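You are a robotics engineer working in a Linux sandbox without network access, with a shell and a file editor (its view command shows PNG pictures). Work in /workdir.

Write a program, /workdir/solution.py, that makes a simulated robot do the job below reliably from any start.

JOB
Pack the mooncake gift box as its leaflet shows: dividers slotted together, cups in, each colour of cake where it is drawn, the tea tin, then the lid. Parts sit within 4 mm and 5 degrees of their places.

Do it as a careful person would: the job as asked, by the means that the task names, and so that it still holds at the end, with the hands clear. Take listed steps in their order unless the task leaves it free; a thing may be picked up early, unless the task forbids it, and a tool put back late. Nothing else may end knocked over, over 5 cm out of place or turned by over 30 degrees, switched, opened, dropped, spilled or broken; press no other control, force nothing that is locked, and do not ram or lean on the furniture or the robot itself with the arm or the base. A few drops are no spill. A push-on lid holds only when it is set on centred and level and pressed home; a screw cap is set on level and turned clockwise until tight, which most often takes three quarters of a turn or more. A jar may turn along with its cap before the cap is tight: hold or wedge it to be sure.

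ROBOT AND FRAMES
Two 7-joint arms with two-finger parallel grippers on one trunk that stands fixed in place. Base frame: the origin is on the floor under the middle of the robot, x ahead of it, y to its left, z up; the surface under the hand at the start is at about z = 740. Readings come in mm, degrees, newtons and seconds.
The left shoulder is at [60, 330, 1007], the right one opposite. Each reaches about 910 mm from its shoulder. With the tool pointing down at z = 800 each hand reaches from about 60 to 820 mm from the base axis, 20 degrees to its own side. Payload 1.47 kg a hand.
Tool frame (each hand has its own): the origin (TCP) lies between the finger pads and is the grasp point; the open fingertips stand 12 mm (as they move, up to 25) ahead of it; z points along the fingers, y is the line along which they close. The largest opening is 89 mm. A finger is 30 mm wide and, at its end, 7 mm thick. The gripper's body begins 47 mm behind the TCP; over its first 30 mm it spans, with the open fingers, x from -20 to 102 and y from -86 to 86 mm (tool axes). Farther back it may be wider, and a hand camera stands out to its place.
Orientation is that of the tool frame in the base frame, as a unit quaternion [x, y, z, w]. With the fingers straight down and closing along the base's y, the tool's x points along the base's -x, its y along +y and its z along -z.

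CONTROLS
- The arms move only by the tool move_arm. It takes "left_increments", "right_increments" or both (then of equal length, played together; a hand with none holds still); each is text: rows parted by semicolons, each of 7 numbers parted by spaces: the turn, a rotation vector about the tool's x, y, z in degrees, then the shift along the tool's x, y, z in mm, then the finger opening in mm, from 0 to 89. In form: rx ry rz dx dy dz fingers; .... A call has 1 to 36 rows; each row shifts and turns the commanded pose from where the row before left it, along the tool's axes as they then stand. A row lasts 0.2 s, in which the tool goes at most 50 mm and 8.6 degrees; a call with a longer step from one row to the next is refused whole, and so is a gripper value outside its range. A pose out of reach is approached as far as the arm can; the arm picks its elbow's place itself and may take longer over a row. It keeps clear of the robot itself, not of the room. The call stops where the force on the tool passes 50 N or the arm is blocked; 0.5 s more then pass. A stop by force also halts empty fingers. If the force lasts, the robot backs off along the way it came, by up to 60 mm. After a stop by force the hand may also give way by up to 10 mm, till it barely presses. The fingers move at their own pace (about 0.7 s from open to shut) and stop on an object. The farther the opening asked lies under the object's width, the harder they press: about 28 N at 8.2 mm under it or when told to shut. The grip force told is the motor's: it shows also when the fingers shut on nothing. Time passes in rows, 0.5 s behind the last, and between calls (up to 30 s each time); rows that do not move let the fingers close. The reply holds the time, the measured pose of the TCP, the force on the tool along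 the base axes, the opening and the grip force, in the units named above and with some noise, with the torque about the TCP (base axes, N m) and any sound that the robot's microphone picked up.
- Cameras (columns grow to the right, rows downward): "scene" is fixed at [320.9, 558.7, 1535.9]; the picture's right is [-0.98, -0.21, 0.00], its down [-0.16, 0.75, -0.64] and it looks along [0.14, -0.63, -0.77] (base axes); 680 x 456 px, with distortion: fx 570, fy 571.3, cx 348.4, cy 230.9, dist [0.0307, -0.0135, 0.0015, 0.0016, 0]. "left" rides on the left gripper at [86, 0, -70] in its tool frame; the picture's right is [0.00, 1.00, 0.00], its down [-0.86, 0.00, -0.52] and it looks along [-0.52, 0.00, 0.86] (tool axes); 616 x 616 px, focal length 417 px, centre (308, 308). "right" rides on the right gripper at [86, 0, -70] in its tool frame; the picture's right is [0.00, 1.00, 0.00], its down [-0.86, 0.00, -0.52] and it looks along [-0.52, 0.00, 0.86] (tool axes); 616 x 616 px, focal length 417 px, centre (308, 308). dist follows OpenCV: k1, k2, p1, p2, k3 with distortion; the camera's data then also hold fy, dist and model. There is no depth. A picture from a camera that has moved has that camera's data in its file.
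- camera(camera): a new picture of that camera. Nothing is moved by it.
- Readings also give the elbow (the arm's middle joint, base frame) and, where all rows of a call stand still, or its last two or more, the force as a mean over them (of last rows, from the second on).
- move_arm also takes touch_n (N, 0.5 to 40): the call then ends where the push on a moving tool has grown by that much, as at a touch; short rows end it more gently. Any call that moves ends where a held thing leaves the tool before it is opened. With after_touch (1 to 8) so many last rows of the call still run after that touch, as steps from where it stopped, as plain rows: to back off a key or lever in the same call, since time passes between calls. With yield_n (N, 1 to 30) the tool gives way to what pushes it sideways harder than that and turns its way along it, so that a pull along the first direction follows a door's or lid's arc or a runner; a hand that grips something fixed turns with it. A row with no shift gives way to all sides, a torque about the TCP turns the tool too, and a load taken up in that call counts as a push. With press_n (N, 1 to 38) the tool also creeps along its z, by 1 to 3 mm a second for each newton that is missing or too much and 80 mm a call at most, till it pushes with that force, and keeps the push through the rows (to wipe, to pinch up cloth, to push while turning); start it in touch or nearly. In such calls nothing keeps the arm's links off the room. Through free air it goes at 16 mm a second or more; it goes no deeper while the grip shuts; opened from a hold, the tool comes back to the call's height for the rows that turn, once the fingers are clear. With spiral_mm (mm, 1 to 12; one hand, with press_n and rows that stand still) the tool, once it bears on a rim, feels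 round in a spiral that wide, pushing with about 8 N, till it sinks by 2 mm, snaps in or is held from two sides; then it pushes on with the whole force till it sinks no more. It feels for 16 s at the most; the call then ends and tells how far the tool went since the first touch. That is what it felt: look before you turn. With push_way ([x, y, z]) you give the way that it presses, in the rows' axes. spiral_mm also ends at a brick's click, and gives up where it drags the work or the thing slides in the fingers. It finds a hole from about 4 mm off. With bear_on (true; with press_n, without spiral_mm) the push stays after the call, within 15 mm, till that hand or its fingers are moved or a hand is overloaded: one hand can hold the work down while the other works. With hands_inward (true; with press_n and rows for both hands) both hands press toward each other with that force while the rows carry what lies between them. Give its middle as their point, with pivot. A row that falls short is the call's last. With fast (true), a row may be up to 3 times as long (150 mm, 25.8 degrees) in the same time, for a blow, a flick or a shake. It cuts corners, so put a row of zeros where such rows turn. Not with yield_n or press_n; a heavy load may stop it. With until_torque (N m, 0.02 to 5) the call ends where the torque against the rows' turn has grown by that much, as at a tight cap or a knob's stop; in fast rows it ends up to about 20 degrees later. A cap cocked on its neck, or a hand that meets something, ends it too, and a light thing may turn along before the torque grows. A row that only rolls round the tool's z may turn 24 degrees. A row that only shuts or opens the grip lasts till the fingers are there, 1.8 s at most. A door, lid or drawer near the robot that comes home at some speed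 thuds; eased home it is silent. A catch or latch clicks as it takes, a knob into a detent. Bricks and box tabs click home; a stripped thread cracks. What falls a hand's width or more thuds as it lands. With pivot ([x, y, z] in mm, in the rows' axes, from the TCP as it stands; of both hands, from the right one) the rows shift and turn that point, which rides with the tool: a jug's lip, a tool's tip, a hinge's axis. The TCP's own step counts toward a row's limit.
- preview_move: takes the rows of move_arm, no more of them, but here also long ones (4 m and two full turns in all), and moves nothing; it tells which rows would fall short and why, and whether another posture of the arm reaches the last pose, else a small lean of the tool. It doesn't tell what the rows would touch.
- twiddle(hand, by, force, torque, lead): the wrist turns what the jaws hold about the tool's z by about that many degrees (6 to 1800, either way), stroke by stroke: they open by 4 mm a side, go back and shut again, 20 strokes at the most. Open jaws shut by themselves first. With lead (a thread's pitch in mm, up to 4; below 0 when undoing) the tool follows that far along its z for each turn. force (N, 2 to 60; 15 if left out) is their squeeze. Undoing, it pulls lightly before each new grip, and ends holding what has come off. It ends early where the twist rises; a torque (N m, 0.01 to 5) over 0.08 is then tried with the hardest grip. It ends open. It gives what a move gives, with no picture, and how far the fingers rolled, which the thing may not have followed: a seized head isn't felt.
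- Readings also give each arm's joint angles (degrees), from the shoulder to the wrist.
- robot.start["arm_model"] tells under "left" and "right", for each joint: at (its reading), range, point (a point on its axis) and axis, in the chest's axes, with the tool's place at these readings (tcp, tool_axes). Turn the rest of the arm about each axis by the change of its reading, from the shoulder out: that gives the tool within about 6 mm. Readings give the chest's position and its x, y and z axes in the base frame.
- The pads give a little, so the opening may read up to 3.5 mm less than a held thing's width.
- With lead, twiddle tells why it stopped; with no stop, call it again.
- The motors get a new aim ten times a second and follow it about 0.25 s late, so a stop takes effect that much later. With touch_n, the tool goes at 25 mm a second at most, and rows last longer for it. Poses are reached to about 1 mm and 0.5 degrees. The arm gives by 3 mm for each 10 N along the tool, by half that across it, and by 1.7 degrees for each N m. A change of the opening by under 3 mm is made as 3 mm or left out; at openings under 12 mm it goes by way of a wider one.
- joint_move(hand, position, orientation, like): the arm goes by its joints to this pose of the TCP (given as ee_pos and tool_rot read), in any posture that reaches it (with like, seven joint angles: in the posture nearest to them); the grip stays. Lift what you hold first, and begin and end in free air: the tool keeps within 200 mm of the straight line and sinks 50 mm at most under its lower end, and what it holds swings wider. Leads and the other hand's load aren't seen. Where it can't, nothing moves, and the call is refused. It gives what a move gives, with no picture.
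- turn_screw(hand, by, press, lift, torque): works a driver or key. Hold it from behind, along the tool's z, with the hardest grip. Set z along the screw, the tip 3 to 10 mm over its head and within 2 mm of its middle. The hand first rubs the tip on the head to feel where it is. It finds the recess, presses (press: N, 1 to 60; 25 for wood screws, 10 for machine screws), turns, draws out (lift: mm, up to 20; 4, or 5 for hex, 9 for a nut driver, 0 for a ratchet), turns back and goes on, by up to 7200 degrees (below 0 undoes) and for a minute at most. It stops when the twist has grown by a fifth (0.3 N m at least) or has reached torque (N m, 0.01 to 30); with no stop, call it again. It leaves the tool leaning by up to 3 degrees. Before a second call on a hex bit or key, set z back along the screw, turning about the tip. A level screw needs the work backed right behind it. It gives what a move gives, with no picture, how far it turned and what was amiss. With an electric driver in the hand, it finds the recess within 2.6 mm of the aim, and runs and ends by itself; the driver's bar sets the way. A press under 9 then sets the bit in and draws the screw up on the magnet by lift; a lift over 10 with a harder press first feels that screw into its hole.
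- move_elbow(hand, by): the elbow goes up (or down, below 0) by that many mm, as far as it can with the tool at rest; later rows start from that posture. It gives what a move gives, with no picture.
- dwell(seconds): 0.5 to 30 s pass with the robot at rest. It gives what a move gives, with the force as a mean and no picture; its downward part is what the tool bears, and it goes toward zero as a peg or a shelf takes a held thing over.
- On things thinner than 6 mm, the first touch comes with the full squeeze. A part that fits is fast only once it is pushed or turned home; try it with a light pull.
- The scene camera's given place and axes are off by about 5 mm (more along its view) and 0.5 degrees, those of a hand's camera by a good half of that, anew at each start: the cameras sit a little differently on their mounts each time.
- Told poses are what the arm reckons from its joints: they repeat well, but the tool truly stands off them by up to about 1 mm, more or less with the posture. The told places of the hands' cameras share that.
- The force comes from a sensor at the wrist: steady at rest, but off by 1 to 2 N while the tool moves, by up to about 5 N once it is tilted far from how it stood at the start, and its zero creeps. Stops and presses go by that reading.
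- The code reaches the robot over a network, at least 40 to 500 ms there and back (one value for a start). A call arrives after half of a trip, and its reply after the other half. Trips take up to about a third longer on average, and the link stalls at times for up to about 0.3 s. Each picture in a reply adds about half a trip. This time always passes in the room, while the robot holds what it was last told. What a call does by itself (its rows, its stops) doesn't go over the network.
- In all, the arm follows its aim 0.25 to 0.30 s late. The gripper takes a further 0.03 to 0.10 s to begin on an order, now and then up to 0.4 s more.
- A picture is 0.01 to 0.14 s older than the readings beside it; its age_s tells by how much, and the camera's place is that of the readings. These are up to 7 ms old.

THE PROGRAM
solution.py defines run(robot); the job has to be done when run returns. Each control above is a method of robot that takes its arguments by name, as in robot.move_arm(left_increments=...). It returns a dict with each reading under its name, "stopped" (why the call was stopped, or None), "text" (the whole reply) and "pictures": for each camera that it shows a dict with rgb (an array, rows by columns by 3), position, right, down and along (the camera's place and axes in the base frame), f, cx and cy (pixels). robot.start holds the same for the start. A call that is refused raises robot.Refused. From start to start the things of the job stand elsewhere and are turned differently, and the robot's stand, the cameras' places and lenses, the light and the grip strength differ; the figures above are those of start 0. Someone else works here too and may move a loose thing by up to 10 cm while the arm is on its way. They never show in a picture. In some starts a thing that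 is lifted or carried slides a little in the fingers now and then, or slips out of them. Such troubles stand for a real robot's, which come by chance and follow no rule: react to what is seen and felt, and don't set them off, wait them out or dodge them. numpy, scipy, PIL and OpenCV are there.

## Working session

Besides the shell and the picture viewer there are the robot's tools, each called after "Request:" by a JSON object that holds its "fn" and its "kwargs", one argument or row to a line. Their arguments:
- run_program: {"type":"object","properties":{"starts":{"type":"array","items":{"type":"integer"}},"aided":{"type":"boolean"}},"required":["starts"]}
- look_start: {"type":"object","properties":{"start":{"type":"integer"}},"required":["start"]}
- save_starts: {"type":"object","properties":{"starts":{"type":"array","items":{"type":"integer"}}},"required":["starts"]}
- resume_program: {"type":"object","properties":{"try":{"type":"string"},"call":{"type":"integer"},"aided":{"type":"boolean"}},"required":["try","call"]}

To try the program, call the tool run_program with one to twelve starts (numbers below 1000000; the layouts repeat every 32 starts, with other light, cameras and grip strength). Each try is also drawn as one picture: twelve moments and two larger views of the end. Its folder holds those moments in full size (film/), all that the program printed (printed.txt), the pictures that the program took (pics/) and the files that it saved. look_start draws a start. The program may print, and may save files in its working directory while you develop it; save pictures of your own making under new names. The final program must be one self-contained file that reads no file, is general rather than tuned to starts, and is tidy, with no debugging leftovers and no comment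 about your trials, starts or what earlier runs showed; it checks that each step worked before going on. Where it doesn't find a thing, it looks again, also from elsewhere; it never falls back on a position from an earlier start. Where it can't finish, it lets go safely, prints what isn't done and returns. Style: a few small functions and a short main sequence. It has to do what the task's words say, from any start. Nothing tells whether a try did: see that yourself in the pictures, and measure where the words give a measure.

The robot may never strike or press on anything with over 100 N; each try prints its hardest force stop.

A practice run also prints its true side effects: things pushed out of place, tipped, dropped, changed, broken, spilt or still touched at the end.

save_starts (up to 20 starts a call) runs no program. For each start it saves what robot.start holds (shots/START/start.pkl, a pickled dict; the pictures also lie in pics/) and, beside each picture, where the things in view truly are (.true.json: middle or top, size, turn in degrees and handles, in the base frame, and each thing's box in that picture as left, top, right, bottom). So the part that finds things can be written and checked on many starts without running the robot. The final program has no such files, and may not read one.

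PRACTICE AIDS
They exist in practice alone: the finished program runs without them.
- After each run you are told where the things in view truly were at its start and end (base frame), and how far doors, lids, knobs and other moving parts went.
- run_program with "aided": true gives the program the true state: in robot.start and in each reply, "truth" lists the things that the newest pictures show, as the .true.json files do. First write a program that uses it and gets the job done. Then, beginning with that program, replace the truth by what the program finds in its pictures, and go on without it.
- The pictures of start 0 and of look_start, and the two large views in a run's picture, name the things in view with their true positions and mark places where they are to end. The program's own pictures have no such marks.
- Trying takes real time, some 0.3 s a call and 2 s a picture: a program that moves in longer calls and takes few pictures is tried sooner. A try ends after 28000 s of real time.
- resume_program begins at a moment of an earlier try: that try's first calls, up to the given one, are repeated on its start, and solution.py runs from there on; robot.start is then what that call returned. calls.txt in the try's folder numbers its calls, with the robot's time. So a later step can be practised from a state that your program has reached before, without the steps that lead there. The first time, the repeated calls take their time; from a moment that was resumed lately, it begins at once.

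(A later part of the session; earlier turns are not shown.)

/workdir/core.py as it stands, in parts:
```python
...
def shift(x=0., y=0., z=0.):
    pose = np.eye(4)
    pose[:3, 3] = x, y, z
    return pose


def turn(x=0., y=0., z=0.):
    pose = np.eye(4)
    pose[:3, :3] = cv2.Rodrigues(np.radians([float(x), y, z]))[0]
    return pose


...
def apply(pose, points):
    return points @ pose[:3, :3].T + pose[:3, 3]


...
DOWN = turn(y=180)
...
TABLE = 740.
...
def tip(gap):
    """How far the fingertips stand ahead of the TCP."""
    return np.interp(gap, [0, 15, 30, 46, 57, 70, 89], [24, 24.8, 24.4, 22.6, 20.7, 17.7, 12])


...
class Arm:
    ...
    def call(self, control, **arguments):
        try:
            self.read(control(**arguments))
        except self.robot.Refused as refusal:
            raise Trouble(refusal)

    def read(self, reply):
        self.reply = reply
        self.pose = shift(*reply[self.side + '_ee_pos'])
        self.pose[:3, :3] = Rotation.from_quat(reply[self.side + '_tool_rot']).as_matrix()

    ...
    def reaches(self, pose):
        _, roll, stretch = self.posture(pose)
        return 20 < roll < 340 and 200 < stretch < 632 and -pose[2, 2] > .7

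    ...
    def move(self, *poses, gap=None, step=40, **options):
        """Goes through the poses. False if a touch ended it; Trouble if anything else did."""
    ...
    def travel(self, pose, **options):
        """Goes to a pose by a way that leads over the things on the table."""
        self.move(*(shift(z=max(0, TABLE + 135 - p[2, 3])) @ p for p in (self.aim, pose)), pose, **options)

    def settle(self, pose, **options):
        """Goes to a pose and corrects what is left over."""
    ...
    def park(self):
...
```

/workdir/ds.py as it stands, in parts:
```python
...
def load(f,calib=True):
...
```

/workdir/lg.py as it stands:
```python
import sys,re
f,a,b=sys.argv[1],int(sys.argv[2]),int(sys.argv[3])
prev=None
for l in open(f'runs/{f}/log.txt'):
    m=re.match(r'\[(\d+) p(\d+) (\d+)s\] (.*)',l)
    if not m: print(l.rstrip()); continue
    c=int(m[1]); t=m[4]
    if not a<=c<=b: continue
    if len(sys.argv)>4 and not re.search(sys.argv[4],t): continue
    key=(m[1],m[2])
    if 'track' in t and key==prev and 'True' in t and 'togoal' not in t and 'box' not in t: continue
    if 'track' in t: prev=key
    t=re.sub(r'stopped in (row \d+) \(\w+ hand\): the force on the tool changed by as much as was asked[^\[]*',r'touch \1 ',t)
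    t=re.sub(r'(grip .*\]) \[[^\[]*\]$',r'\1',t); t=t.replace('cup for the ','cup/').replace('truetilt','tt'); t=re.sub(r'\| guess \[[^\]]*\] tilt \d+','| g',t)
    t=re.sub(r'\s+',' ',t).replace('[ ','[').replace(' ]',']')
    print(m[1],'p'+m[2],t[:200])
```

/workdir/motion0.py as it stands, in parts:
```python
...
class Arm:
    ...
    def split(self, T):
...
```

Request:
{"fn": "run_program", "kwargs": {
  "starts": [1,4,5,8,13,23],
  "aided": true
}}

```text
start 1: the program ran to its end; ended at 1368 s after 697 calls; force stops 0; side effects: gift pink broken; gift yellow broken; picture: runs/013_start1/film.png
truly, at the start (base frame, mm): long divider middle [550.0, 258.0, 770.0], turned -90.0 degrees; short divider middle [460.0, 259.0, 770.0], turned -90.0 degrees; short divider middle [505.0, 258.0, 770.0], turned -90.0 degrees; cake cup middle [693.0, 52.0, 761.0], turned -90.0 degrees; mooncake middle [570.0, -349.0, 767.0], turned 83.0 degrees; cake cup middle [725.0, -93.0, 761.0], turned 170.0 degrees; mooncake middle [571.0, -193.0, 767.0], turned 162.0 degrees; cake cup middle [763.0, -374.0, 758.0], turned 80.0 degrees; mooncake middle [765.0, -282.0, 767.0], turned 82.0 degrees; cake cup middle [652.0, -215.0, 761.0], turned 127.0 degrees; mooncake middle [467.0, -316.0, 767.0], turned -34.0 degrees; cake cup middle [656.0, -330.0, 761.0], turned -99.0 degrees; mooncake middle [431.0, -33.0, 767.0], turned -178.0 degrees; tea tin middle [481.0, -236.0, 772.0], turned -90.0 degrees; mooncake box lid middle [675.0, 242.0, 774.0], turned -90.0 degrees; mooncake box middle [543.0, 8.0, 776.0], turned -90.0 degrees
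truly, at the end (base frame, mm): long divider middle [542.0, 9.0, 774.0], turned -91.0 degrees; short divider middle [542.0, 46.0, 774.0], turned 180.0 degrees; short divider middle [542.0, -27.0, 774.0], turned 179.0 degrees; cake cup middle [579.0, 82.0, 765.0], turned 180.0 degrees; mooncake middle [570.0, -349.0, 767.0], turned 83.0 degrees; cake cup middle [580.0, 7.0, 765.0], turned 88.0 degrees; mooncake middle [579.0, -193.0, 767.0], turned 164.0 degrees; cake cup middle [508.0, 82.0, 765.0], turned 88.0 degrees; mooncake middle [578.0, -64.0, 775.0], turned 126.0 degrees; cake cup middle [580.0, -64.0, 765.0], turned 179.0 degrees; mooncake middle [467.0, -316.0, 767.0], turned -34.0 degrees; cake cup middle [506.0, -64.0, 765.0], turned 0.0 degrees; mooncake middle [431.0, -33.0, 767.0], turned -178.0 degrees; tea tin middle [481.0, -236.0, 772.0], turned -90.0 degrees; mooncake box lid middle [675.0, 242.0, 774.0], turned -90.0 degrees
pink cake: the fingers missed the pink cake
pink cake: the fingers missed the pink cake
pink cake: the fingers missed the pink cake
pink cake: the fingers missed the pink cake
pink cake: the fingers missed the pink cake
pink cake: the fingers missed the pink cake
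pink cake: the fingers missed the pink cake
pink cake: the fingers missed the pink cake
Not done: pink cake, green cake, white cake, purple cake, tea tin, lid

start 4: the program ran to its end; ended at 1109 s after 533 calls; force stops 0; side effects: none; picture: runs/013_start4/film.png
truly, at the start (base frame, mm): long divider middle [582.0, 258.0, 770.0], turned -86.0 degrees; short divider middle [492.0, 252.0, 770.0], turned -86.0 degrees; short divider middle [537.0, 255.0, 770.0], turned -86.0 degrees; cake cup middle [716.0, 64.0, 761.0], turned 110.0 degrees; mooncake middle [580.0, -353.0, 767.0], turned 108.0 degrees; cake cup middle [766.0, -24.0, 761.0], turned 97.0 degrees; mooncake middle [465.0, -37.0, 762.0], turned -10.0 degrees; cake cup middle [762.0, -104.0, 761.0], turned -65.0 degrees; mooncake middle [556.0, -183.0, 767.0], turned 169.0 degrees; cake cup middle [756.0, -207.0, 761.0], turned -86.0 degrees; mooncake middle [759.0, -331.0, 767.0], turned -92.0 degrees; cake cup middle [836.0, -296.0, 761.0], turned 133.0 degrees; mooncake middle [679.0, -323.0, 767.0], turned 143.0 degrees; tea tin middle [479.0, -326.0, 767.0], turned 180.0 degrees; mooncake box lid middle [708.0, 251.0, 774.0], turned -86.0 degrees; mooncake box middle [592.0, 8.0, 776.0], turned -86.0 degrees
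truly, at the end (base frame, mm): long divider middle [593.0, 9.0, 774.0], turned -87.0 degrees; short divider middle [596.0, -28.0, 774.0], turned -177.0 degrees; short divider middle [591.0, 45.0, 774.0], turned -177.0 degrees; cake cup middle [626.0, 84.0, 765.0], turned 93.0 degrees; mooncake middle [580.0, -353.0, 767.0], turned 108.0 degrees; cake cup middle [553.0, 78.0, 765.0], turned 93.0 degrees; mooncake middle [464.0, -37.0, 762.0], turned -11.0 degrees; cake cup middle [562.0, -66.0, 765.0], turned -88.0 degrees; mooncake middle [636.0, -61.0, 771.0], turned 126.0 degrees; cake cup middle [630.0, 10.0, 765.0], turned -87.0 degrees; mooncake middle [759.0, -331.0, 767.0], turned -92.0 degrees; cake cup middle [836.0, -295.0, 761.0], turned 133.0 degrees; mooncake middle [679.0, -323.0, 767.0], turned 143.0 degrees; tea tin middle [478.0, -326.0, 767.0], turned 180.0 degrees; mooncake box lid middle [708.0, 251.0, 774.0], turned -86.0 degrees
cup for the pink cake: the hand met something on its way to the cup for the pink cake
yellow cake: the hand met something on its way to the yellow cake
yellow cake: no hand can get at the yellow cake
yellow cake: the hand met something on its way to the yellow cake
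yellow cake: no hand can get at the yellow cake
yellow cake: no hand can get at the yellow cake
yellow cake: no hand can get at the yellow cake
yellow cake: no hand can get at the yellow cake
Not done: yellow cake, pink cake, green cake, white cake, purple cake, tea tin, lid

start 5: the program ran to its end; ended at 1219 s after 664 calls; force stops 0; side effects: gift pink broken; gift white broken; picture: runs/013_start5/film.png
truly, at the start (base frame, mm): long divider middle [534.0, 270.0, 770.0], turned -85.0 degrees; short divider middle [444.0, 262.0, 770.0], turned -85.0 degrees; short divider middle [489.0, 266.0, 770.0], turned -85.0 degrees; cake cup middle [695.0, 77.0, 761.0], turned -85.0 degrees; mooncake middle [645.0, -342.0, 767.0], turned -110.0 degrees; cake cup middle [685.0, -8.0, 761.0], turned 105.0 degrees; mooncake middle [486.0, -154.0, 767.0], turned -72.0 degrees; cake cup middle [728.0, -104.0, 761.0], turned 40.0 degrees; mooncake middle [625.0, -216.0, 767.0], turned 33.0 degrees; cake cup middle [711.0, -256.0, 761.0], turned -172.0 degrees; mooncake middle [519.0, -364.0, 764.0], turned -57.0 degrees; cake cup middle [803.0, -311.0, 761.0], turned -138.0 degrees; mooncake middle [617.0, -135.0, 767.0], turned -115.0 degrees; tea tin middle [508.0, -229.0, 772.0], turned -85.0 degrees; mooncake box lid middle [660.0, 264.0, 774.0], turned -85.0 degrees; mooncake box middle [549.0, 20.0, 776.0], turned -85.0 degrees
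truly, at the end (base frame, mm): mooncake box lid middle [548.0, 21.0, 806.0], turned -85.0 degrees
long divider: the long divider is not in the hand as it should be
short divider: the short divider is not in the hand as it should be
short divider: the short divider is not in the hand as it should be
pink cake: the fingers missed the pink cake

start 8: the program ran to its end; ended at 1126 s after 576 calls; force stops 0; side effects: gift purple broken; picture: runs/013_start8/film.png
truly, at the start (base frame, mm): long divider middle [549.0, 221.0, 770.0], turned -88.0 degrees; short divider middle [459.0, 217.0, 770.0], turned -88.0 degrees; short divider middle [504.0, 219.0, 770.0], turned -88.0 degrees; cake cup middle [703.0, 22.0, 761.0], turned -88.0 degrees; mooncake middle [593.0, -353.0, 767.0], turned -88.0 degrees; cake cup middle [728.0, -57.0, 761.0], turned -23.0 degrees; mooncake middle [429.0, -148.0, 763.0], turned 44.0 degrees; cake cup middle [741.0, -160.0, 761.0], turned -113.0 degrees; mooncake middle [600.0, -287.0, 767.0], turned -15.0 degrees; cake cup middle [586.0, -195.0, 761.0], turned -92.0 degrees; mooncake middle [490.0, -384.0, 767.0], turned -134.0 degrees; cake cup middle [762.0, -394.0, 761.0], turned 32.0 degrees; mooncake middle [759.0, -313.0, 767.0], turned -2.0 degrees; tea tin middle [505.0, -277.0, 772.0], turned -88.0 degrees; mooncake box lid middle [675.0, 211.0, 774.0], turned -88.0 degrees; mooncake box middle [555.0, -29.0, 776.0], turned -88.0 degrees
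truly, at the end (base frame, mm): mooncake box lid middle [555.0, -30.0, 806.0], turned -88.0 degrees
purple cake: the purple cake is not in the hand as it should be
purple cake: the fingers missed the purple cake

start 13: the program ran to its end; ended at 940 s after 507 calls; force stops 0; side effects: gift green broken; picture: runs/013_start13/film.png
truly, at the start (base frame, mm): long divider middle [536.0, 243.0, 770.0], turned -86.0 degrees; short divider middle [446.0, 237.0, 770.0], turned -86.0 degrees; short divider middle [491.0, 240.0, 770.0], turned -86.0 degrees; cake cup middle [670.0, 50.0, 761.0], turned 77.0 degrees; mooncake middle [627.0, -337.0, 767.0], turned 93.0 degrees; cake cup middle [731.0, -51.0, 761.0], turned 79.0 degrees; mooncake middle [498.0, -175.0, 767.0], turned -66.0 degrees; cake cup middle [706.0, -132.0, 761.0], turned -86.0 degrees; mooncake middle [637.0, -224.0, 767.0], turned -157.0 degrees; cake cup middle [712.0, -222.0, 761.0], turned -86.0 degrees; mooncake middle [551.0, -392.0, 763.0], turned 48.0 degrees; cake cup middle [776.0, -348.0, 761.0], turned 48.0 degrees; mooncake middle [611.0, -155.0, 767.0], turned 174.0 degrees; tea tin middle [503.0, -255.0, 772.0], turned -86.0 degrees; mooncake box lid middle [662.0, 236.0, 774.0], turned -86.0 degrees; mooncake box middle [547.0, -7.0, 776.0], turned -86.0 degrees
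truly, at the end (base frame, mm): mooncake box lid middle [547.0, -5.0, 806.0], turned -86.0 degrees

start 23: the program ran to its end; ended at 971 s after 476 calls; force stops 0; side effects: none; picture: runs/013_start23/film.png
truly, at the start (base frame, mm): long divider middle [590.0, 157.0, 770.0], turned -93.0 degrees; short divider middle [500.0, 162.0, 770.0], turned -93.0 degrees; short divider middle [545.0, 160.0, 770.0], turned -93.0 degrees; cake cup middle [730.0, -31.0, 761.0], turned 88.0 degrees; mooncake middle [619.0, -476.0, 764.0], turned -44.0 degrees; cake cup middle [728.0, -157.0, 761.0], turned -89.0 degrees; mooncake middle [441.0, -166.0, 764.0], turned 73.0 degrees; cake cup middle [713.0, -236.0, 761.0], turned -93.0 degrees; mooncake middle [550.0, -343.0, 767.0], turned -6.0 degrees; cake cup middle [711.0, -363.0, 761.0], turned 10.0 degrees; mooncake middle [484.0, -434.0, 767.0], turned 164.0 degrees; cake cup middle [737.0, -482.0, 759.0], turned 11.0 degrees; mooncake middle [434.0, -263.0, 764.0], turned 3.0 degrees; tea tin middle [477.0, -340.0, 772.0], turned -22.0 degrees; mooncake box lid middle [714.0, 135.0, 774.0], turned -93.0 degrees; mooncake box middle [570.0, -92.0, 776.0], turned -93.0 degrees
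truly, at the end (base frame, mm): long divider middle [571.0, -93.0, 774.0], turned -93.0 degrees; short divider middle [499.0, 161.0, 770.0], turned -93.0 degrees; short divider middle [544.0, 160.0, 770.0], turned -93.0 degrees; cake cup middle [730.0, -31.0, 761.0], turned 88.0 degrees; mooncake middle [619.0, -477.0, 764.0], turned -44.0 degrees; cake cup middle [727.0, -157.0, 761.0], turned -88.0 degrees; mooncake middle [439.0, -166.0, 764.0], turned 73.0 degrees; cake cup middle [712.0, -235.0, 761.0], turned -93.0 degrees; mooncake middle [550.0, -343.0, 767.0], turned -6.0 degrees; cake cup middle [711.0, -362.0, 761.0], turned 10.0 degrees; mooncake middle [484.0, -434.0, 767.0], turned 164.0 degrees; cake cup middle [736.0, -482.0, 758.0], turned 11.0 degrees; mooncake middle [433.0, -264.0, 763.0], turned 3.0 degrees; tea tin middle [477.0, -340.0, 772.0], turned -22.0 degrees; mooncake box lid middle [713.0, 135.0, 774.0], turned -93.0 degrees
long divider: the long divider is not in the hand as it should be
long divider: the long divider is not in the hand as it should be
long divider: the long divider is not in the hand as it should be
short divider: the short divider is not in the hand as it should be
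short divider: the short divider is not in the hand as it should be
short divider: the short divider is not in the hand as it should be
short divider: the short divider is not in the hand as it should be
short divider: the short divider is not in the hand as it should be
short divider: the short divider is not in the hand as it should be
short divider: the short divider is not in the hand as it should be
short divider: the short divider is not in the hand as it should be
Not done: short divider, short divider, cup for the yellow cake, cup for the pink cake, cup for the green cake, cup for the white cake, cup for the purple cake, yellow cake, pink cake, green cake, white cake, purple cake, tea tin, lid
```

```bash
cd /workdir; for s in 1 5 8 13 4; do echo "== $s"; python3 lg.py 013_start$s 0 9999 'PLAN.*(^| )(yellow|pink|green|white|purple) cake (left|right)|grip (43.5|42.5|41.5|40.5|39.5|38.5)|said|TROUBLE' | grep -v 'cup/' | sed -E 's/\] \[.*//; s/ \[.*//' | awk '/PLAN/{printf "\n%s",$0; next} /grip/{printf " | %s %s/%s",$4,$5,$6; next} {printf " !! %s",$0}' | cut -c1-260 | head -14; echo; done
```

```text
== 1

326 p86 PLAN yellow cake right lean 7 | 43.5: 43.7/2.9
351 p94 PLAN yellow cake right lean 0 | 43.5: 43.1/0.2 | 42.5: 42.3/0.3 | 41.5: 42.0/0.8 | 40.5: 40.9/1.1 | 39.5: 40.0/3.7
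383 p102 PLAN pink cake right lean 0 | 43.5: 44.0/1.1 | 42.5: 42.0/0.1 | 41.5: 42.0/1.7 | 40.5: 40.9/0.1 | 39.5: 39.5/0.0 | 38.5: 38.1/0.0 !! 395 p102 TROUBLE the fingers missed the pink cake
426 p114 PLAN pink cake right lean 0 | 43.5: 44.0/0.0 | 42.5: 42.8/0.1 | 41.5: 42.8/0.1 | 40.5: 40.0/0.1 | 39.5: 40.0/0.0 | 38.5: 38.9/0.0 !! 438 p114 TROUBLE the fingers missed the pink cake
469 p126 PLAN pink cake right lean 0 | 43.5: 44.0/0.1 | 42.5: 42.8/0.0 | 41.5: 42.8/0.0 | 40.5: 40.0/0.1 | 39.5: 38.9/0.3 | 38.5: 38.4/0.8 !! 481 p126 TROUBLE the fingers missed the pink cake
512 p138 PLAN pink cake right lean 0 | 43.5: 44.0/0.0 | 42.5: 42.8/0.0 | 41.5: 42.8/0.1 | 40.5: 40.0/0.4 | 39.5: 38.9/0.3 | 38.5: 38.4/1.1 !! 523 p138 TROUBLE the fingers missed the pink cake
556 p150 PLAN pink cake right lean 0 | 43.5: 44.0/0.1 | 42.5: 42.8/0.0 | 41.5: 42.8/0.1 | 40.5: 40.0/0.3 | 39.5: 40.0/0.0 | 38.5: 38.9/0.0 !! 567 p150 TROUBLE the fingers missed the pink cake
598 p162 PLAN pink cake right lean 0 | 43.5: 44.0/0.1 | 42.5: 42.8/0.0 | 41.5: 42.8/0.0 | 40.5: 40.0/0.0 | 39.5: 38.9/0.1 | 38.5: 38.9/0.1 !! 610 p162 TROUBLE the fingers missed the pink cake
641 p174 PLAN pink cake right lean 0 | 43.5: 44.0/0.2 | 42.5: 42.8/0.1 | 41.5: 42.8/0.0 | 40.5: 40.0/0.1 | 39.5: 40.0/0.1 | 38.5: 38.9/0.0 !! 650 p174 TROUBLE the fingers missed the pink cake
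681 p186 PLAN pink cake right lean 0 | 43.5: 44.0/0.1 | 42.5: 42.8/0.1 | 41.5: 42.8/0.1 | 40.5: 40.0/0.1 | 39.5: 38.9/0.1 | 38.5: 38.4/1.0 !! 693 p186 TROUBLE the fingers missed the pink cake

== 5
 !! 35 p15 TROUBLE the long divider is not in the hand as it should be !! 137 p44 TROUBLE the short divider is not in the hand as it should be !! 179 p57 TROUBLE the short divider is not in the hand as it should be
412 p125 PLAN yellow cake right lean 0 | 43.5: 43.7/0.0 | 42.5: 42.9/0.2 | 41.5: 42.2/1.1 | 40.5: 41.4/3.4
443 p133 PLAN pink cake right lean 0 | 43.5: 44.4/0.8 | 42.5: 42.9/1.1 | 41.5: 41.1/0.2 | 40.5: 40.7/1.0 | 39.5: 39.6/0.1 | 38.5: 38.9/0.0 !! 452 p133 TROUBLE the fingers missed the pink cake
482 p145 PLAN pink cake left lean 0 | 43.5: 43.7/0.1 | 42.5: 42.9/0.1 | 41.5: 41.4/0.0 | 40.5: 40.7/0.1 | 39.5: 39.6/0.1 | 38.5: 39.2/1.3
516 p153 PLAN green cake right lean 0 | 43.5: 44.4/1.1 | 42.5: 42.2/0.1 | 41.5: 41.4/0.9 | 40.5: 41.1/2.2 | 39.5: 40.3/3.3
549 p161 PLAN white cake right lean 0 | 43.5: 45.9/0.0 | 42.5: 42.9/0.1 | 41.5: 42.2/0.5 | 40.5: 40.7/1.1 | 39.5: 40.0/0.9 | 38.5: 39.6/3.7
584 p169 PLAN purple cake right lean 0 | 43.5: 43.7/2.6

== 8

265 p78 PLAN yellow cake right lean 0 | 43.5: 43.9/0.8 | 42.5: 42.8/0.2 | 41.5: 42.0/2.8
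296 p86 PLAN pink cake right lean 0 | 43.5: 44.5/0.8 | 42.5: 43.6/2.8
322 p94 PLAN green cake right lean 0 | 43.5: 45.2/0.1 | 42.5: 42.8/1.0 | 41.5: 42.0/0.4 | 40.5: 40.8/3.6
353 p102 PLAN white cake right lean 7 | 43.5: 44.5/2.2 | 42.5: 43.2/0.3 | 41.5: 42.4/0.8 | 40.5: 42.0/4.4
382 p110 PLAN white cake right lean 0 | 43.5: 43.6/0.4 | 42.5: 45.2/0.2 | 41.5: 42.0/3.5
415 p118 PLAN purple cake right lean 0 | 43.5: 43.9/0.8 | 42.5: 42.4/0.1 | 41.5: 42.0/1.6 | 40.5: 38.0/18.2 !! 428 p119 TROUBLE the purple cake is not in the hand as it should be
458 p131 PLAN purple cake right lean 0 | 43.5: 43.9/0.0 | 42.5: 42.8/0.0 | 41.5: 42.8/0.0 | 40.5: 40.4/1.0 | 39.5: 40.4/1.8 | 38.5: 39.6/1.2 !! 468 p131 TROUBLE the fingers missed the purple cake
499 p143 PLAN purple cake right lean 0 | 43.5: 43.9/0.1 | 42.5: 42.8/0.1 | 41.5: 42.0/0.0 | 40.5: 40.8/0.0 | 39.5: 40.0/0.8 | 38.5: 39.6/2.6

== 13

298 p86 PLAN yellow cake right lean 0 | 43.5: 45.9/0.0 | 42.5: 43.2/2.0 | 41.5: 42.4/2.0 | 40.5: 41.6/3.9
328 p94 PLAN pink cake right lean 0 | 43.5: 43.5/0.2 | 42.5: 43.2/0.9 | 41.5: 42.4/2.7
360 p102 PLAN green cake right lean 0 | 43.5: 45.9/0.0 | 42.5: 43.2/0.8 | 41.5: 41.6/0.1 | 40.5: 40.8/0.6 | 39.5: 40.5/1.7 | 38.5: 39.7/3.5
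396 p110 PLAN white cake right lean 0 | 43.5: 43.5/0.0 | 42.5: 43.2/1.1 | 41.5: 42.4/2.9
427 p118 PLAN purple cake right lean 0 | 43.5: 43.2/0.0 | 42.5: 42.9/0.9 | 41.5: 42.9/3.4

== 4

290 p90 PLAN yellow cake right lean 0 | 43.5: 44.4/0.7 | 42.5: 43.6/2.5
322 p98 PLAN yellow cake right lean 0 !! 325 p98 TROUBLE the hand met something on its way to the yellow cake !! 362 p114 TROUBLE no hand can get at the yellow cake
390 p126 PLAN yellow cake left lean 0 !! 393 p126 TROUBLE the hand met something on its way to the yellow cake !! 431 p142 TROUBLE no hand can get at the yellow cake !! 460 p154 TROUBLE no hand can get at the yellow cake !! 498 p170 TROUBLE no hand can get at 
```

```bash
cd /workdir && cat > x1.py <<'EOF'


def run(robot):
    np.set_printoptions(suppress=True, precision=1, linewidth=220)
    out = open('log.txt', 'w')
    arms = [Arm(robot, 'left'), Arm(robot, 'right')]
    for a in arms: a.park()
    arm = arms[1]
    arm.travel(shift(580, -250, TABLE + 350) @ turn(z=90) @ DOWN)
    T = robot.camera(camera='right')['truth'] + robot.start['truth']
    T = list({(t['name'], *t['centre']): t for t in T}.values())
    def g(*gaps):
        t0 = arm.reply['t']
        arm.gap = gaps[-1]
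        arm.call(robot.move_arm, right_increments=';'.join(f'0 0 0 0 0 0 {x}' for x in gaps))
        return f"{arm.reply['right_finger_gap']:.1f}/{arm.reply['right_grasp_force']:.1f}"
    print('air', [(x, g(52, 52, 52, x, x, x)) for x in np.arange(45, 40, -.5)], file=out)
    print('air ramp', [(x, g(52, 52, 52, x + 6.2, x + 6.2, x + 6.2, x, x, x)) for x in np.arange(45, 40, -1.)], file=out)
    cakes = [t for t in T if t['name'] == 'mooncake' and t['tilt'] < 3 and t['centre'][0] < 700]
    for n, t in enumerate(cakes[:4]):
        c = np.array(t['centre'], float)
        others = np.array([o['centre'] for o in T if o is not t and o['name'] in ('mooncake', 'cake cup', 'tea tin')])
        best = None
        for yaw in range(0, 360, 15):
            P = shift(*c[:2], c[2] + .5 + 15.5 - 19) @ turn(z=yaw) @ DOWN @ shift(z=-tip(43))
            if arm.reaches(P) and arm.reaches(shift(z=90) @ P):
                room = min(norm(others[:, :2] - apply(P, np.array([0, s * 38., 0]))[:2], axis=1).min() for s in (1, -1))
                if best is None or room > best[0]: best = room, P, yaw
        if best is None or best[0] < 48 or c[1] > -130: continue
        P = best[1]
        arm.travel(shift(z=70) @ P, gap=62); arm.move(P, step=10); arm.settle(P)
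        print('cake', c, 'rel yaw', (best[2] - t['yaw']) % 90, file=out)
        for x in np.arange(45, 39.9, -.5):
            print('  ', x, [g(52, 52, 52, x, x, x, x) for _ in range(3)], g(*[x] * 10), file=out, flush=True)
        print('   again', [g(52, 52, 52, x, x, x, x) for x in (45, 44, 43, 42)], file=out, flush=True)
        g(62, 62, 62); arm.move(shift(z=70) @ P)
EOF
cat core.py x1.py > solution.py
```

```text
(no output)
```

Request:
{"fn": "run_program", "kwargs": {
  "starts": [1,5],
  "aided": true
}}

```text
start 1: the program ran to its end; ended at 481 s after 187 calls; force stops 0; side effects: gift green broken; gift pink broken; gift purple broken; picture: runs/014_start1/film.png
truly, at the start (base frame, mm): long divider middle [550.0, 258.0, 770.0], turned -90.0 degrees; short divider middle [460.0, 259.0, 770.0], turned -90.0 degrees; short divider middle [505.0, 258.0, 770.0], turned -90.0 degrees; cake cup middle [693.0, 52.0, 761.0], turned -90.0 degrees; mooncake middle [570.0, -349.0, 767.0], turned 83.0 degrees; cake cup middle [725.0, -93.0, 761.0], turned 170.0 degrees; mooncake middle [571.0, -193.0, 767.0], turned 162.0 degrees; cake cup middle [763.0, -374.0, 758.0], turned 80.0 degrees; mooncake middle [765.0, -282.0, 767.0], turned 82.0 degrees; cake cup middle [652.0, -215.0, 761.0], turned 127.0 degrees; mooncake middle [467.0, -316.0, 767.0], turned -34.0 degrees; cake cup middle [656.0, -330.0, 761.0], turned -99.0 degrees; mooncake middle [431.0, -33.0, 767.0], turned -178.0 degrees; tea tin middle [481.0, -236.0, 772.0], turned -90.0 degrees; mooncake box lid middle [675.0, 242.0, 774.0], turned -90.0 degrees; mooncake box middle [543.0, 8.0, 776.0], turned -90.0 degrees
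truly, at the end (base frame, mm): long divider middle [550.0, 258.0, 770.0], turned -90.0 degrees; short divider middle [460.0, 259.0, 770.0], turned -90.0 degrees; short divider middle [505.0, 258.0, 770.0], turned -90.0 degrees; cake cup middle [693.0, 52.0, 761.0], turned -90.0 degrees; mooncake middle [570.0, -348.0, 767.0], turned 84.0 degrees; cake cup middle [725.0, -93.0, 761.0], turned 170.0 degrees; mooncake middle [572.0, -193.0, 767.0], turned 163.0 degrees; cake cup middle [763.0, -376.0, 758.0], turned 81.0 degrees; mooncake middle [765.0, -282.0, 767.0], turned 82.0 degrees; cake cup middle [652.0, -215.0, 761.0], turned 127.0 degrees; mooncake middle [467.0, -317.0, 767.0], turned -33.0 degrees; cake cup middle [656.0, -330.0, 761.0], turned -99.0 degrees; mooncake middle [431.0, -33.0, 767.0], turned -178.0 degrees; tea tin middle [481.0, -236.0, 772.0], turned -90.0 degrees; mooncake box lid middle [675.0, 242.0, 774.0], turned -90.0 degrees; mooncake box middle [543.0, 8.0, 776.0], turned -90.0 degrees

start 5: the program ran to its end; ended at 581 s after 242 calls; force stops 0; side effects: gift green broken; gift pink broken; gift yellow broken; gift white broken; picture: runs/014_start5/film.png
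truly, at the start (base frame, mm): long divider middle [534.0, 270.0, 770.0], turned -85.0 degrees; short divider middle [444.0, 262.0, 770.0], turned -85.0 degrees; short divider middle [489.0, 266.0, 770.0], turned -85.0 degrees; cake cup middle [695.0, 77.0, 761.0], turned -85.0 degrees; mooncake middle [645.0, -342.0, 767.0], turned -110.0 degrees; cake cup middle [685.0, -8.0, 761.0], turned 105.0 degrees; mooncake middle [486.0, -154.0, 767.0], turned -72.0 degrees; cake cup middle [728.0, -104.0, 761.0], turned 40.0 degrees; mooncake middle [625.0, -216.0, 767.0], turned 33.0 degrees; cake cup middle [711.0, -256.0, 761.0], turned -172.0 degrees; mooncake middle [519.0, -364.0, 764.0], turned -57.0 degrees; cake cup middle [803.0, -311.0, 761.0], turned -138.0 degrees; mooncake middle [617.0, -135.0, 767.0], turned -115.0 degrees; tea tin middle [508.0, -229.0, 772.0], turned -85.0 degrees; mooncake box lid middle [660.0, 264.0, 774.0], turned -85.0 degrees; mooncake box middle [549.0, 20.0, 776.0], turned -85.0 degrees
truly, at the end (base frame, mm): long divider middle [534.0, 270.0, 770.0], turned -85.0 degrees; short divider middle [444.0, 262.0, 770.0], turned -85.0 degrees; short divider middle [489.0, 266.0, 770.0], turned -85.0 degrees; cake cup middle [695.0, 77.0, 761.0], turned -85.0 degrees; mooncake middle [646.0, -341.0, 767.0], turned -107.0 degrees; cake cup middle [685.0, -8.0, 761.0], turned 105.0 degrees; mooncake middle [486.0, -153.0, 767.0], turned -72.0 degrees; cake cup middle [728.0, -104.0, 761.0], turned 40.0 degrees; mooncake middle [625.0, -216.0, 767.0], turned 33.0 degrees; cake cup middle [711.0, -256.0, 761.0], turned -172.0 degrees; mooncake middle [519.0, -366.0, 763.0], turned -58.0 degrees; cake cup middle [807.0, -311.0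, 760.0], turned -137.0 degrees; mooncake middle [618.0, -135.0, 767.0], turned -115.0 degrees; tea tin middle [508.0, -229.0, 772.0], turned -85.0 degrees; mooncake box lid middle [660.0, 264.0, 774.0], turned -85.0 degrees; mooncake box middle [549.0, 20.0, 776.0], turned -85.0 degrees
```

```bash
cd /workdir && for s in 1 5; do sed -E "s/np.float64//g; s/'//g" runs/014_start$s/log.txt; done
```

```text
air [((45.0), 44.8/0.1), ((44.5), 44.8/0.2), ((44.0), 44.0/0.2), ((43.5), 44.0/0.0), ((43.0), 42.8/0.1), ((42.5), 42.8/0.1), ((42.0), 42.0/0.0), ((41.5), 40.9/0.1), ((41.0), 40.9/0.0), ((40.5), 40.0/0.0)]
air ramp [((45.0), 44.8/0.0), ((44.0), 44.0/0.1), ((43.0), 42.8/0.0), ((42.0), 42.0/0.0), ((41.0), 40.9/0.0)]
cake [ 570. -349.  767.] rel yaw 22.0
   45.0 [45.1/0.5, 45.1/0.5, 45.1/0.0] 45.1/0.1
   44.5 [44.5/1.2, 44.8/0.6, 44.8/1.1] 44.8/0.5
   44.0 [44.5/0.8, 44.5/0.6, 44.0/1.0] 44.0/1.1
   43.5 [44.0/2.0, 43.7/0.2, 43.7/0.0] 43.7/0.0
   43.0 [43.7/0.0, 43.7/0.0, 43.7/0.1] 43.7/0.0
   42.5 [42.8/0.5, 42.8/0.7, 43.1/0.5] 43.1/0.1
   42.0 [42.3/0.6, 42.3/0.7, 42.0/1.4] 42.0/1.5
   41.5 [42.0/1.8, 41.7/0.1, 41.7/0.1] 41.7/0.7
   41.0 [40.9/1.0, 41.2/0.9, 41.2/0.3] 41.2/0.9
   40.5 [40.9/1.0, 41.2/0.9, 41.2/1.1] 41.2/0.7
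   40.0 [42.3/0.1, 40.0/0.8, 40.0/0.5] 40.0/0.4
   again [44.8/0.0, 44.0/0.1, 42.8/0.1, 42.0/0.1]
cake [ 571. -193.  767.] rel yaw 18.0
   45.0 [44.8/0.1, 44.8/0.0, 44.8/0.2] 44.8/0.2
   44.5 [44.5/1.3, 44.5/1.1, 44.5/0.1] 44.5/0.3
   44.0 [44.0/1.2, 44.5/0.8, 44.5/1.4] 44.5/0.6
   43.5 [44.0/0.6, 44.0/1.2, 43.7/1.5] 43.7/1.3
   43.0 [43.1/1.4, 42.3/0.1, 42.3/0.2] 42.3/0.1
   42.5 [42.3/0.1, 42.3/0.1, 42.3/0.2] 42.3/0.1
   42.0 [42.0/0.7, 42.3/0.8, 42.3/0.4] 42.3/0.0
   41.5 [41.7/0.8, 42.0/0.8, 42.3/0.2] 42.3/0.7
   41.0 [41.2/0.0, 41.2/0.0, 41.2/0.1] 41.2/0.1
   40.5 [40.3/1.0, 40.3/0.1, 40.3/0.7] 40.3/0.2
   40.0 [40.0/0.8, 40.3/1.0, 40.3/1.3] 40.3/0.1
   again [44.5/0.1, 43.7/0.1, 42.3/0.1, 41.7/0.1]
cake [ 467. -316.  767.] rel yaw 49.0
   45.0 [44.8/0.4, 44.8/0.0, 44.8/0.1] 44.8/0.1
   44.5 [44.8/0.1, 44.8/0.0, 44.8/0.2] 44.8/0.1
   44.0 [44.0/1.1, 44.5/1.0, 44.8/0.1] 44.8/0.2
   43.5 [44.0/0.8, 43.1/0.7, 43.1/0.1] 43.1/0.1
   43.0 [43.1/0.0, 43.1/0.1, 43.1/0.1] 43.1/0.1
   42.5 [42.8/0.3, 42.8/0.8, 43.1/1.6] 43.1/0.9
   42.0 [41.7/0.0, 41.7/0.1, 41.7/0.0] 41.7/0.0
   41.5 [41.7/0.1, 41.7/0.1, 41.7/0.0] 41.7/0.1
   41.0 [41.2/0.8, 41.7/1.0, 41.7/0.8] 41.7/0.6
   40.5 [40.9/1.3, 41.2/0.8, 40.9/1.3] 40.9/1.3
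   40.0 [40.3/2.2, 39.5/0.1, 39.5/0.1] 39.5/0.1
   again [44.8/0.0, 43.7/0.0, 42.8/0.0, 41.7/0.1]
air [((45.0), 44.8/0.0), ((44.5), 44.8/0.2), ((44.0), 44.0/0.0), ((43.5), 44.0/0.0), ((43.0), 42.9/0.1), ((42.5), 42.9/0.1), ((42.0), 42.2/0.0), ((41.5), 40.7/0.0), ((41.0), 40.7/0.0), ((40.5), 40.7/0.0)]
air ramp [((45.0), 44.8/0.1), ((44.0), 44.0/0.1), ((43.0), 42.9/0.1), ((42.0), 42.2/0.1), ((41.0), 40.7/0.2)]
cake [ 645. -342.  767.] rel yaw 80.0
   45.0 [44.8/0.1, 44.8/0.0, 44.8/0.1] 44.8/0.0
   44.5 [44.4/0.5, 44.8/0.7, 44.8/0.1] 44.8/0.0
   44.0 [44.0/1.6, 44.4/0.6, 44.8/0.8] 44.8/1.0
   43.5 [44.0/1.4, 44.4/0.7, 43.7/1.7] 43.7/1.5
   43.0 [43.7/1.9, 42.9/0.1, 42.9/0.1] 42.9/0.1
   42.5 [42.9/0.1, 42.9/0.0, 42.9/0.1] 42.9/0.0
   42.0 [42.5/0.3, 42.9/0.7, 42.2/1.5] 42.2/1.1
   41.5 [42.2/1.0, 41.1/0.1, 41.4/0.6] 41.4/0.7
   41.0 [41.1/1.2, 41.1/0.9, 41.4/0.2] 41.4/1.0
   40.5 [40.7/0.8, 41.1/0.6, 40.7/1.4] 40.7/1.1
   40.0 [40.3/1.6, 40.0/0.6, 40.3/0.6] 40.3/0.6
   again [45.1/0.0, 44.4/0.0, 43.3/0.1, 42.5/0.0]
cake [ 486. -154.  767.] rel yaw 87.0
   45.0 [45.5/0.3, 45.5/0.0, 45.5/0.1] 45.5/0.0
   44.5 [44.8/0.9, 45.1/0.6, 44.4/0.6] 44.4/1.2
   44.0 [44.4/2.1, 46.2/0.0, 43.7/0.0] 43.7/0.0
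   43.5 [43.7/0.0, 43.7/0.0, 43.7/0.0] 43.7/0.1
   43.0 [42.9/0.9, 42.9/0.6, 42.9/0.0] 42.9/0.4
   42.5 [42.9/0.1, 42.9/0.0, 42.9/0.1] 42.9/0.0
   42.0 [42.5/0.6, 42.5/0.3, 42.5/0.8] 42.9/1.0
   41.5 [41.1/0.1, 41.4/0.4, 41.4/0.7] 41.4/0.9
   41.0 [40.7/1.1, 41.1/0.6, 41.1/1.1] 41.1/0.4
   40.5 [40.7/1.0, 41.1/0.8, 40.7/2.0] 40.7/1.2
   40.0 [40.3/2.3, 39.6/0.1, 40.0/0.4] 40.0/0.0
   again [44.8/0.0, 44.0/0.1, 42.9/0.1, 42.2/0.0]
cake [ 625. -216.  767.] rel yaw 87.0
   45.0 [45.1/0.8, 45.5/0.9, 45.5/0.0] 45.5/0.2
   44.5 [44.8/0.4, 45.1/0.4, 44.8/0.9] 44.8/1.3
   44.0 [44.4/1.7, 43.7/0.0, 43.7/0.1] 43.7/0.1
   43.5 [43.7/0.1, 43.7/0.1, 43.7/0.1] 43.7/0.1
   43.0 [42.9/1.1, 42.9/0.6, 43.3/0.5] 43.3/0.7
   42.5 [42.5/0.6, 42.9/0.8, 42.9/0.7] 42.9/0.6
   42.0 [42.5/1.6, 42.9/1.3, 42.5/1.4] 42.5/1.5
   41.5 [42.2/1.1, 41.1/0.0, 41.1/0.2] 41.1/0.3
   41.0 [41.1/0.1, 41.1/0.1, 41.1/0.0] 41.1/0.0
   40.5 [40.7/1.1, 40.7/0.7, 41.1/0.7] 41.1/0.1
   40.0 [40.0/0.2, 40.3/0.4, 40.0/0.6] 40.0/0.5
   again [44.8/0.1, 43.7/0.0, 42.9/0.1, 41.4/0.1]
cake [ 617. -135.  767.] rel yaw 25.0
   45.0 [45.1/0.4, 45.1/0.7, 45.1/0.0] 45.1/0.1
   44.5 [44.8/1.1, 44.8/0.4, 45.1/0.4] 45.1/0.2
   44.0 [44.4/0.1, 44.4/0.3, 44.4/0.0] 44.4/0.0
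   43.5 [43.7/0.8, 44.0/1.0, 44.0/0.6] 44.0/0.1
   43.0 [43.7/0.8, 43.3/2.0, 43.3/1.7] 43.3/1.6
   42.5 [43.3/2.2, 44.0/0.1, 42.2/0.1] 42.2/0.1
   42.0 [42.2/0.0, 42.2/0.1, 42.2/0.1] 42.2/0.1
   41.5 [41.1/0.5, 41.4/0.5, 41.4/1.0] 41.4/0.1
   41.0 [41.1/1.1, 41.4/0.4, 41.4/0.2] 41.4/1.1
   40.5 [41.1/1.1, 40.7/1.5, 50.0/0.1] 40.7/0.7
   40.0 [40.3/1.8, 40.0/0.0, 40.0/0.8] 40.0/0.6
   again [45.1/0.1, 44.0/0.0, 43.3/0.1, 42.2/0.0]
```

```bash
cd /workdir && cat > g1.py <<'EOF'
import pickle,sys
for name in sys.argv[1:]:
    rec=pickle.load(open(f'runs/{name}/rec.pkl','rb')); print(name); line=''
    for nm,a,r in rec:
        if nm!='move_arm': continue
        side='left' if 'left_increments' in a else 'right'
        g=float(a[side+'_increments'].split(';')[-1].split()[-1])
        if 38.2<g<44 and (line or r[side+'_grasp_force']>.5):
            if not line: t0=r['t']
            line+=f"  {r['t']-t0:.0f}s {g:g}:{r[side+'_finger_gap']}/{r[side+'_grasp_force']}"
        elif line: print(line[:230]); line=''
EOF
python3 g1.py 012_start1 012_start7 012_start6 011_start0 012_start11 | cut -c1-200
```

```text
012_start1
  0s 41:42.8/5.2  3s 41:42.8/4.7  6s 41:42.8/5.0  8s 41:42.8/4.5  9s 41:42.8/5.0  14s 41:42.8/4.6
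  0s 41:41.7/4.4  3s 41:41.7/4.0  5s 41:41.7/4.2  7s 41:41.7/3.8  8s 41:41.7/4.0  9s 41:41.7/4.3  10s 41:41.7/4.2  15s 41:41.7/4.3
  0s 41:41.7/0.9
012_start7
  0s 41:42.5/3.6  2s 41:42.5/3.9  5s 41:42.5/3.5  6s 41:42.5/3.2  11s 41:42.5/3.4
  0s 41:42.5/2.9  2s 41:42.5/3.0  6s 41:42.5/2.7  7s 41:42.5/2.8  8s 41:42.5/2.6  9s 41:42.5/3.1  10s 41:42.5/2.7  14s 41:42.5/3.0
  0s 41:43.2/5.0  2s 41:43.2/3.9  6s 41:43.2/3.9  7s 41:43.2/4.2  8s 41:43.2/4.9  13s 41:43.2/3.8
  0s 41:43.2/4.2  2s 41:43.2/5.0  7s 41:43.2/4.3  8s 41:43.2/3.5  13s 41:43.2/4.4
  0s 41:42.8/4.4  2s 41:42.8/4.6  5s 41:42.8/4.5  6s 41:42.8/5.2  7s 41:42.8/4.5  8s 41:42.8/5.1  9s 41:42.8/4.8  13s 41:42.8/4.6
  0s 41:42.8/3.2  2s 41:42.8/3.9  7s 41:42.8/4.1  9s 41:42.8/3.6  10s 41:42.8/3.5  10s 41:42.8/3.7  11s 41:42.8/3.4  16s 41:42.8/3.7
012_start6
  0s 41:42.4/3.7  2s 41:42.4/3.9  5s 41:42.4/3.3  6s 41:42.4/4.2  7s 41:42.4/3.4  8s 41:42.4/3.7  9s 41:42.4/3.4  14s 41:42.4/3.8
  0s 41:42.8/5.7  2s 41:42.8/5.9  5s 41:42.8/6.1  7s 41:42.4/5.2  8s 41:42.4/4.8  9s 41:42.4/5.5  9s 41:42.4/5.3  14s 41:42.4/5.2
  0s 41:42.4/3.0  2s 41:42.4/3.0  8s 41:42.0/3.3  9s 41:42.0/2.6  10s 41:42.0/2.8  11s 41:42.0/3.2  12s 41:42.0/2.6  16s 41:42.0/3.3
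  0s 41:42.8/6.0  2s 41:42.8/6.0  4s 41:42.8/5.9  6s 41:42.8/5.4  7s 41:42.8/5.8  11s 41:42.8/5.8
  0s 41:42.8/5.5  2s 41:42.8/5.6  7s 41:42.8/6.0  9s 41:42.8/5.5  10s 41:42.8/5.7  10s 41:42.8/5.6  11s 41:42.8/6.1  16s 41:42.8/6.1
011_start0
  0s 41:43.2/4.5  3s 41:42.9/4.9  6s 41:42.9/4.2  8s 41:42.9/4.2  9s 41:42.9/4.4  10s 41:42.9/4.7  11s 41:42.9/4.7  15s 41:43.2/4.8  18s 41:42.9/4.7  26s 41:43.2/4.5
  0s 41:42.9/4.9  3s 41:42.9/4.7  6s 41:42.9/4.3  8s 41:42.9/4.8  12s 41:42.9/4.7  15s 41:42.9/5.1  22s 41:42.9/5.1
  0s 41:43.2/4.6  3s 41:43.2/4.8  6s 41:43.2/4.2  8s 41:43.2/3.9  9s 41:43.2/4.4  10s 41:43.2/4.4  12s 41:43.2/4.4  16s 41:43.2/4.7  19s 41:43.2/4.6  26s 41:42.9/4.5
  0s 41:42.9/4.9  3s 41:42.9/4.6  6s 41:42.9/5.4  8s 41:42.9/5.2  9s 41:42.9/4.7  13s 41:42.9/4.9  16s 41:42.9/5.1  23s 41:42.9/5.1
  0s 41:42.9/4.4  3s 41:42.9/4.0  6s 41:42.9/4.8  8s 41:42.9/4.2  9s 41:42.9/4.4  10s 41:42.9/5.3  11s 41:42.9/4.6  15s 41:42.9/4.7  18s 41:42.9/5.3  26s 41:42.9/4.1
  0s 41:42.9/4.2  3s 41:42.9/4.6  6s 41:41.9/3.3  8s 41:41.9/3.7  12s 41:42.2/3.7  15s 41:41.9/3.4  22s 41:42.2/4.0
  0s 41:42.2/3.3  3s 41:42.2/2.9  6s 41:42.2/3.0  8s 41:42.2/3.3  9s 41:42.2/3.5  10s 41:42.2/2.9  12s 41:42.2/3.7  16s 41:42.2/3.5  19s 41:42.2/2.8  26s 41:42.2/3.6
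  0s 41:42.2/3.2  3s 41:42.2/3.3  6s 41:42.2/3.4  8s 41:42.2/3.4  9s 41:42.2/3.2  10s 41:42.2/3.5  11s 41:42.2/3.9  15s 41:42.2/4.1  18s 41:42.2/3.1  26s 41:42.2/3.4
012_start11
  0s 41:43.0/5.2  3s 41:43.0/5.1  7s 41:43.0/5.0  9s 41:43.0/5.0  10s 41:43.0/5.0  11s 41:43.0/4.7  12s 41:43.0/4.6  17s 41:43.0/4.8
  0s 41:43.0/5.8  3s 41:43.0/5.8  6s 41:43.0/5.8  9s 41:43.0/5.3  14s 41:43.0/6.3
  0s 41:43.0/4.7  3s 41:43.0/5.1  5s 41:43.0/4.8  8s 41:43.0/5.0  9s 41:43.0/5.1  14s 41:43.0/5.6
  0s 41:42.3/3.6  3s 41:42.3/3.9  8s 41:42.3/3.7  10s 41:42.3/3.6  15s 41:42.3/4.0
  0s 41:42.3/3.4  3s 41:42.3/3.6  5s 41:42.3/3.7  8s 41:42.3/3.4  9s 41:42.3/3.0  10s 41:42.3/3.3  11s 41:42.3/3.4  16s 41:42.3/3.4
  0s 41:43.0/5.4  3s 41:43.0/5.7  6s 41:43.0/5.9  8s 41:43.0/5.5  13s 41:43.0/5.9
```

```bash
cd /workdir && python3 - <<'EOF'
s=open('x1.py').read()
a=s.index("    print('air',"); b=s.index("    cakes =")
s=s[:a]+s[b:]
s=s.replace("""    for n, t in enumerate(cakes[:4]):""","""    cakes += [t for t in T if t['name'] == 'tea tin' and t['tilt'] < 3]
    n = 0
    for t in cakes:""")
s=s.replace("arm.travel(shift(z=70) @ P, gap=62)","arm.travel(shift(z=70) @ P, gap=62 if t['name'] == 'mooncake' else 70)")
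a=s.index("        for x in np.arange(45, 39.9"); b=s.index("        g(62, 62, 62)")
s=s[:a]+"""        def once(o, x):
            g(o, o, o); t0 = arm.reply['t']; r = g(x); dt = arm.reply['t'] - t0
            return f"{r}({dt:.1f}) {g(x)} {g(x, x, x, x, x)}"
        if t['name'] == 'tea tin':
            for x in (54, 53, 52.5, 52, 51.5, 51, 50, 48): print('   tin', x, once(70, x), '|', once(70, x), file=out, flush=True)
            g(70, 70, 70); arm.move(shift(z=70) @ P); continue
        x = (41, 42.5, 40, 41.5)[n % 4]; n += 1
        for _ in range(3): print('  ', x, ' | '.join(once(62, x) for _ in range(4)), file=out, flush=True)
        print('   gauge 41', once(62, 41), file=out)
"""+s[b:]
s=s.replace("print('cake', c,","print(t['name'], c,")
open('x2.py','w').write(s)
EOF
cat core.py x2.py > solution.py
```

```text
(no output)
```

Request:
{"fn": "run_program", "kwargs": {
  "starts": [1,5],
  "aided": true
}}

```text
start 1: the program ran to its end; ended at 400 s after 253 calls; force stops 0; side effects: gift green broken; picture: runs/015_start1/film.png
truly, at the start (base frame, mm): long divider middle [550.0, 258.0, 770.0], turned -90.0 degrees; short divider middle [460.0, 259.0, 770.0], turned -90.0 degrees; short divider middle [505.0, 258.0, 770.0], turned -90.0 degrees; cake cup middle [693.0, 52.0, 761.0], turned -90.0 degrees; mooncake middle [570.0, -349.0, 767.0], turned 83.0 degrees; cake cup middle [725.0, -93.0, 761.0], turned 170.0 degrees; mooncake middle [571.0, -193.0, 767.0], turned 162.0 degrees; cake cup middle [763.0, -374.0, 758.0], turned 80.0 degrees; mooncake middle [765.0, -282.0, 767.0], turned 82.0 degrees; cake cup middle [652.0, -215.0, 761.0], turned 127.0 degrees; mooncake middle [467.0, -316.0, 767.0], turned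 -34.0 degrees; cake cup middle [656.0, -330.0, 761.0], turned -99.0 degrees; mooncake middle [431.0, -33.0, 767.0], turned -178.0 degrees; tea tin middle [481.0, -236.0, 772.0], turned -90.0 degrees; mooncake box lid middle [675.0, 242.0, 774.0], turned -90.0 degrees; mooncake box middle [543.0, 8.0, 776.0], turned -90.0 degrees
truly, at the end (base frame, mm): long divider middle [550.0, 258.0, 770.0], turned -90.0 degrees; short divider middle [460.0, 259.0, 770.0], turned -90.0 degrees; short divider middle [505.0, 258.0, 770.0], turned -90.0 degrees; cake cup middle [693.0, 52.0, 761.0], turned -90.0 degrees; mooncake middle [570.0, -348.0, 767.0], turned 84.0 degrees; cake cup middle [725.0, -93.0, 761.0], turned 170.0 degrees; mooncake middle [572.0, -194.0, 767.0], turned 164.0 degrees; cake cup middle [763.0, -376.0, 758.0], turned 81.0 degrees; mooncake middle [765.0, -282.0, 767.0], turned 82.0 degrees; cake cup middle [652.0, -215.0, 761.0], turned 127.0 degrees; mooncake middle [467.0, -317.0, 767.0], turned -30.0 degrees; mooncake middle [431.0, -33.0, 767.0], turned -178.0 degrees; tea tin middle [481.0, -236.0, 772.0], turned -91.0 degrees; mooncake box lid middle [675.0, 242.0, 774.0], turned -90.0 degrees; mooncake box middle [543.0, 8.0, 776.0], turned -90.0 degrees; mooncake board middle [598.0, 8.0, 751.0], turned -90.0 degrees

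start 5: the program ran to its end; ended at 422 s after 310 calls; force stops 0; side effects: none; picture: runs/015_start5/film.png
truly, at the start (base frame, mm): long divider middle [534.0, 270.0, 770.0], turned -85.0 degrees; short divider middle [444.0, 262.0, 770.0], turned -85.0 degrees; short divider middle [489.0, 266.0, 770.0], turned -85.0 degrees; cake cup middle [695.0, 77.0, 761.0], turned -85.0 degrees; mooncake middle [645.0, -342.0, 767.0], turned -110.0 degrees; cake cup middle [685.0, -8.0, 761.0], turned 105.0 degrees; mooncake middle [486.0, -154.0, 767.0], turned -72.0 degrees; cake cup middle [728.0, -104.0, 761.0], turned 40.0 degrees; mooncake middle [625.0, -216.0, 767.0], turned 33.0 degrees; cake cup middle [711.0, -256.0, 761.0], turned -172.0 degrees; mooncake middle [519.0, -364.0, 764.0], turned -57.0 degrees; cake cup middle [803.0, -311.0, 761.0], turned -138.0 degrees; mooncake middle [617.0, -135.0, 767.0], turned -115.0 degrees; tea tin middle [508.0, -229.0, 772.0], turned -85.0 degrees; mooncake box lid middle [660.0, 264.0, 774.0], turned -85.0 degrees; mooncake box middle [549.0, 20.0, 776.0], turned -85.0 degrees
truly, at the end (base frame, mm): long divider middle [534.0, 270.0, 770.0], turned -85.0 degrees; short divider middle [444.0, 262.0, 770.0], turned -85.0 degrees; short divider middle [489.0, 266.0, 770.0], turned -85.0 degrees; cake cup middle [695.0, 77.0, 761.0], turned -85.0 degrees; mooncake middle [645.0, -341.0, 767.0], turned -108.0 degrees; cake cup middle [685.0, -8.0, 761.0], turned 105.0 degrees; mooncake middle [486.0, -154.0, 767.0], turned -72.0 degrees; cake cup middle [728.0, -104.0, 761.0], turned 40.0 degrees; mooncake middle [625.0, -216.0, 767.0], turned 33.0 degrees; cake cup middle [711.0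, -256.0, 761.0], turned -172.0 degrees; mooncake middle [519.0, -366.0, 763.0], turned -58.0 degrees; cake cup middle [807.0, -311.0, 760.0], turned -137.0 degrees; mooncake middle [617.0, -135.0, 767.0], turned -114.0 degrees; tea tin middle [509.0, -229.0, 772.0], turned -85.0 degrees; mooncake box lid middle [660.0, 264.0, 774.0], turned -85.0 degrees; mooncake box middle [549.0, 20.0, 776.0], turned -85.0 degrees
```

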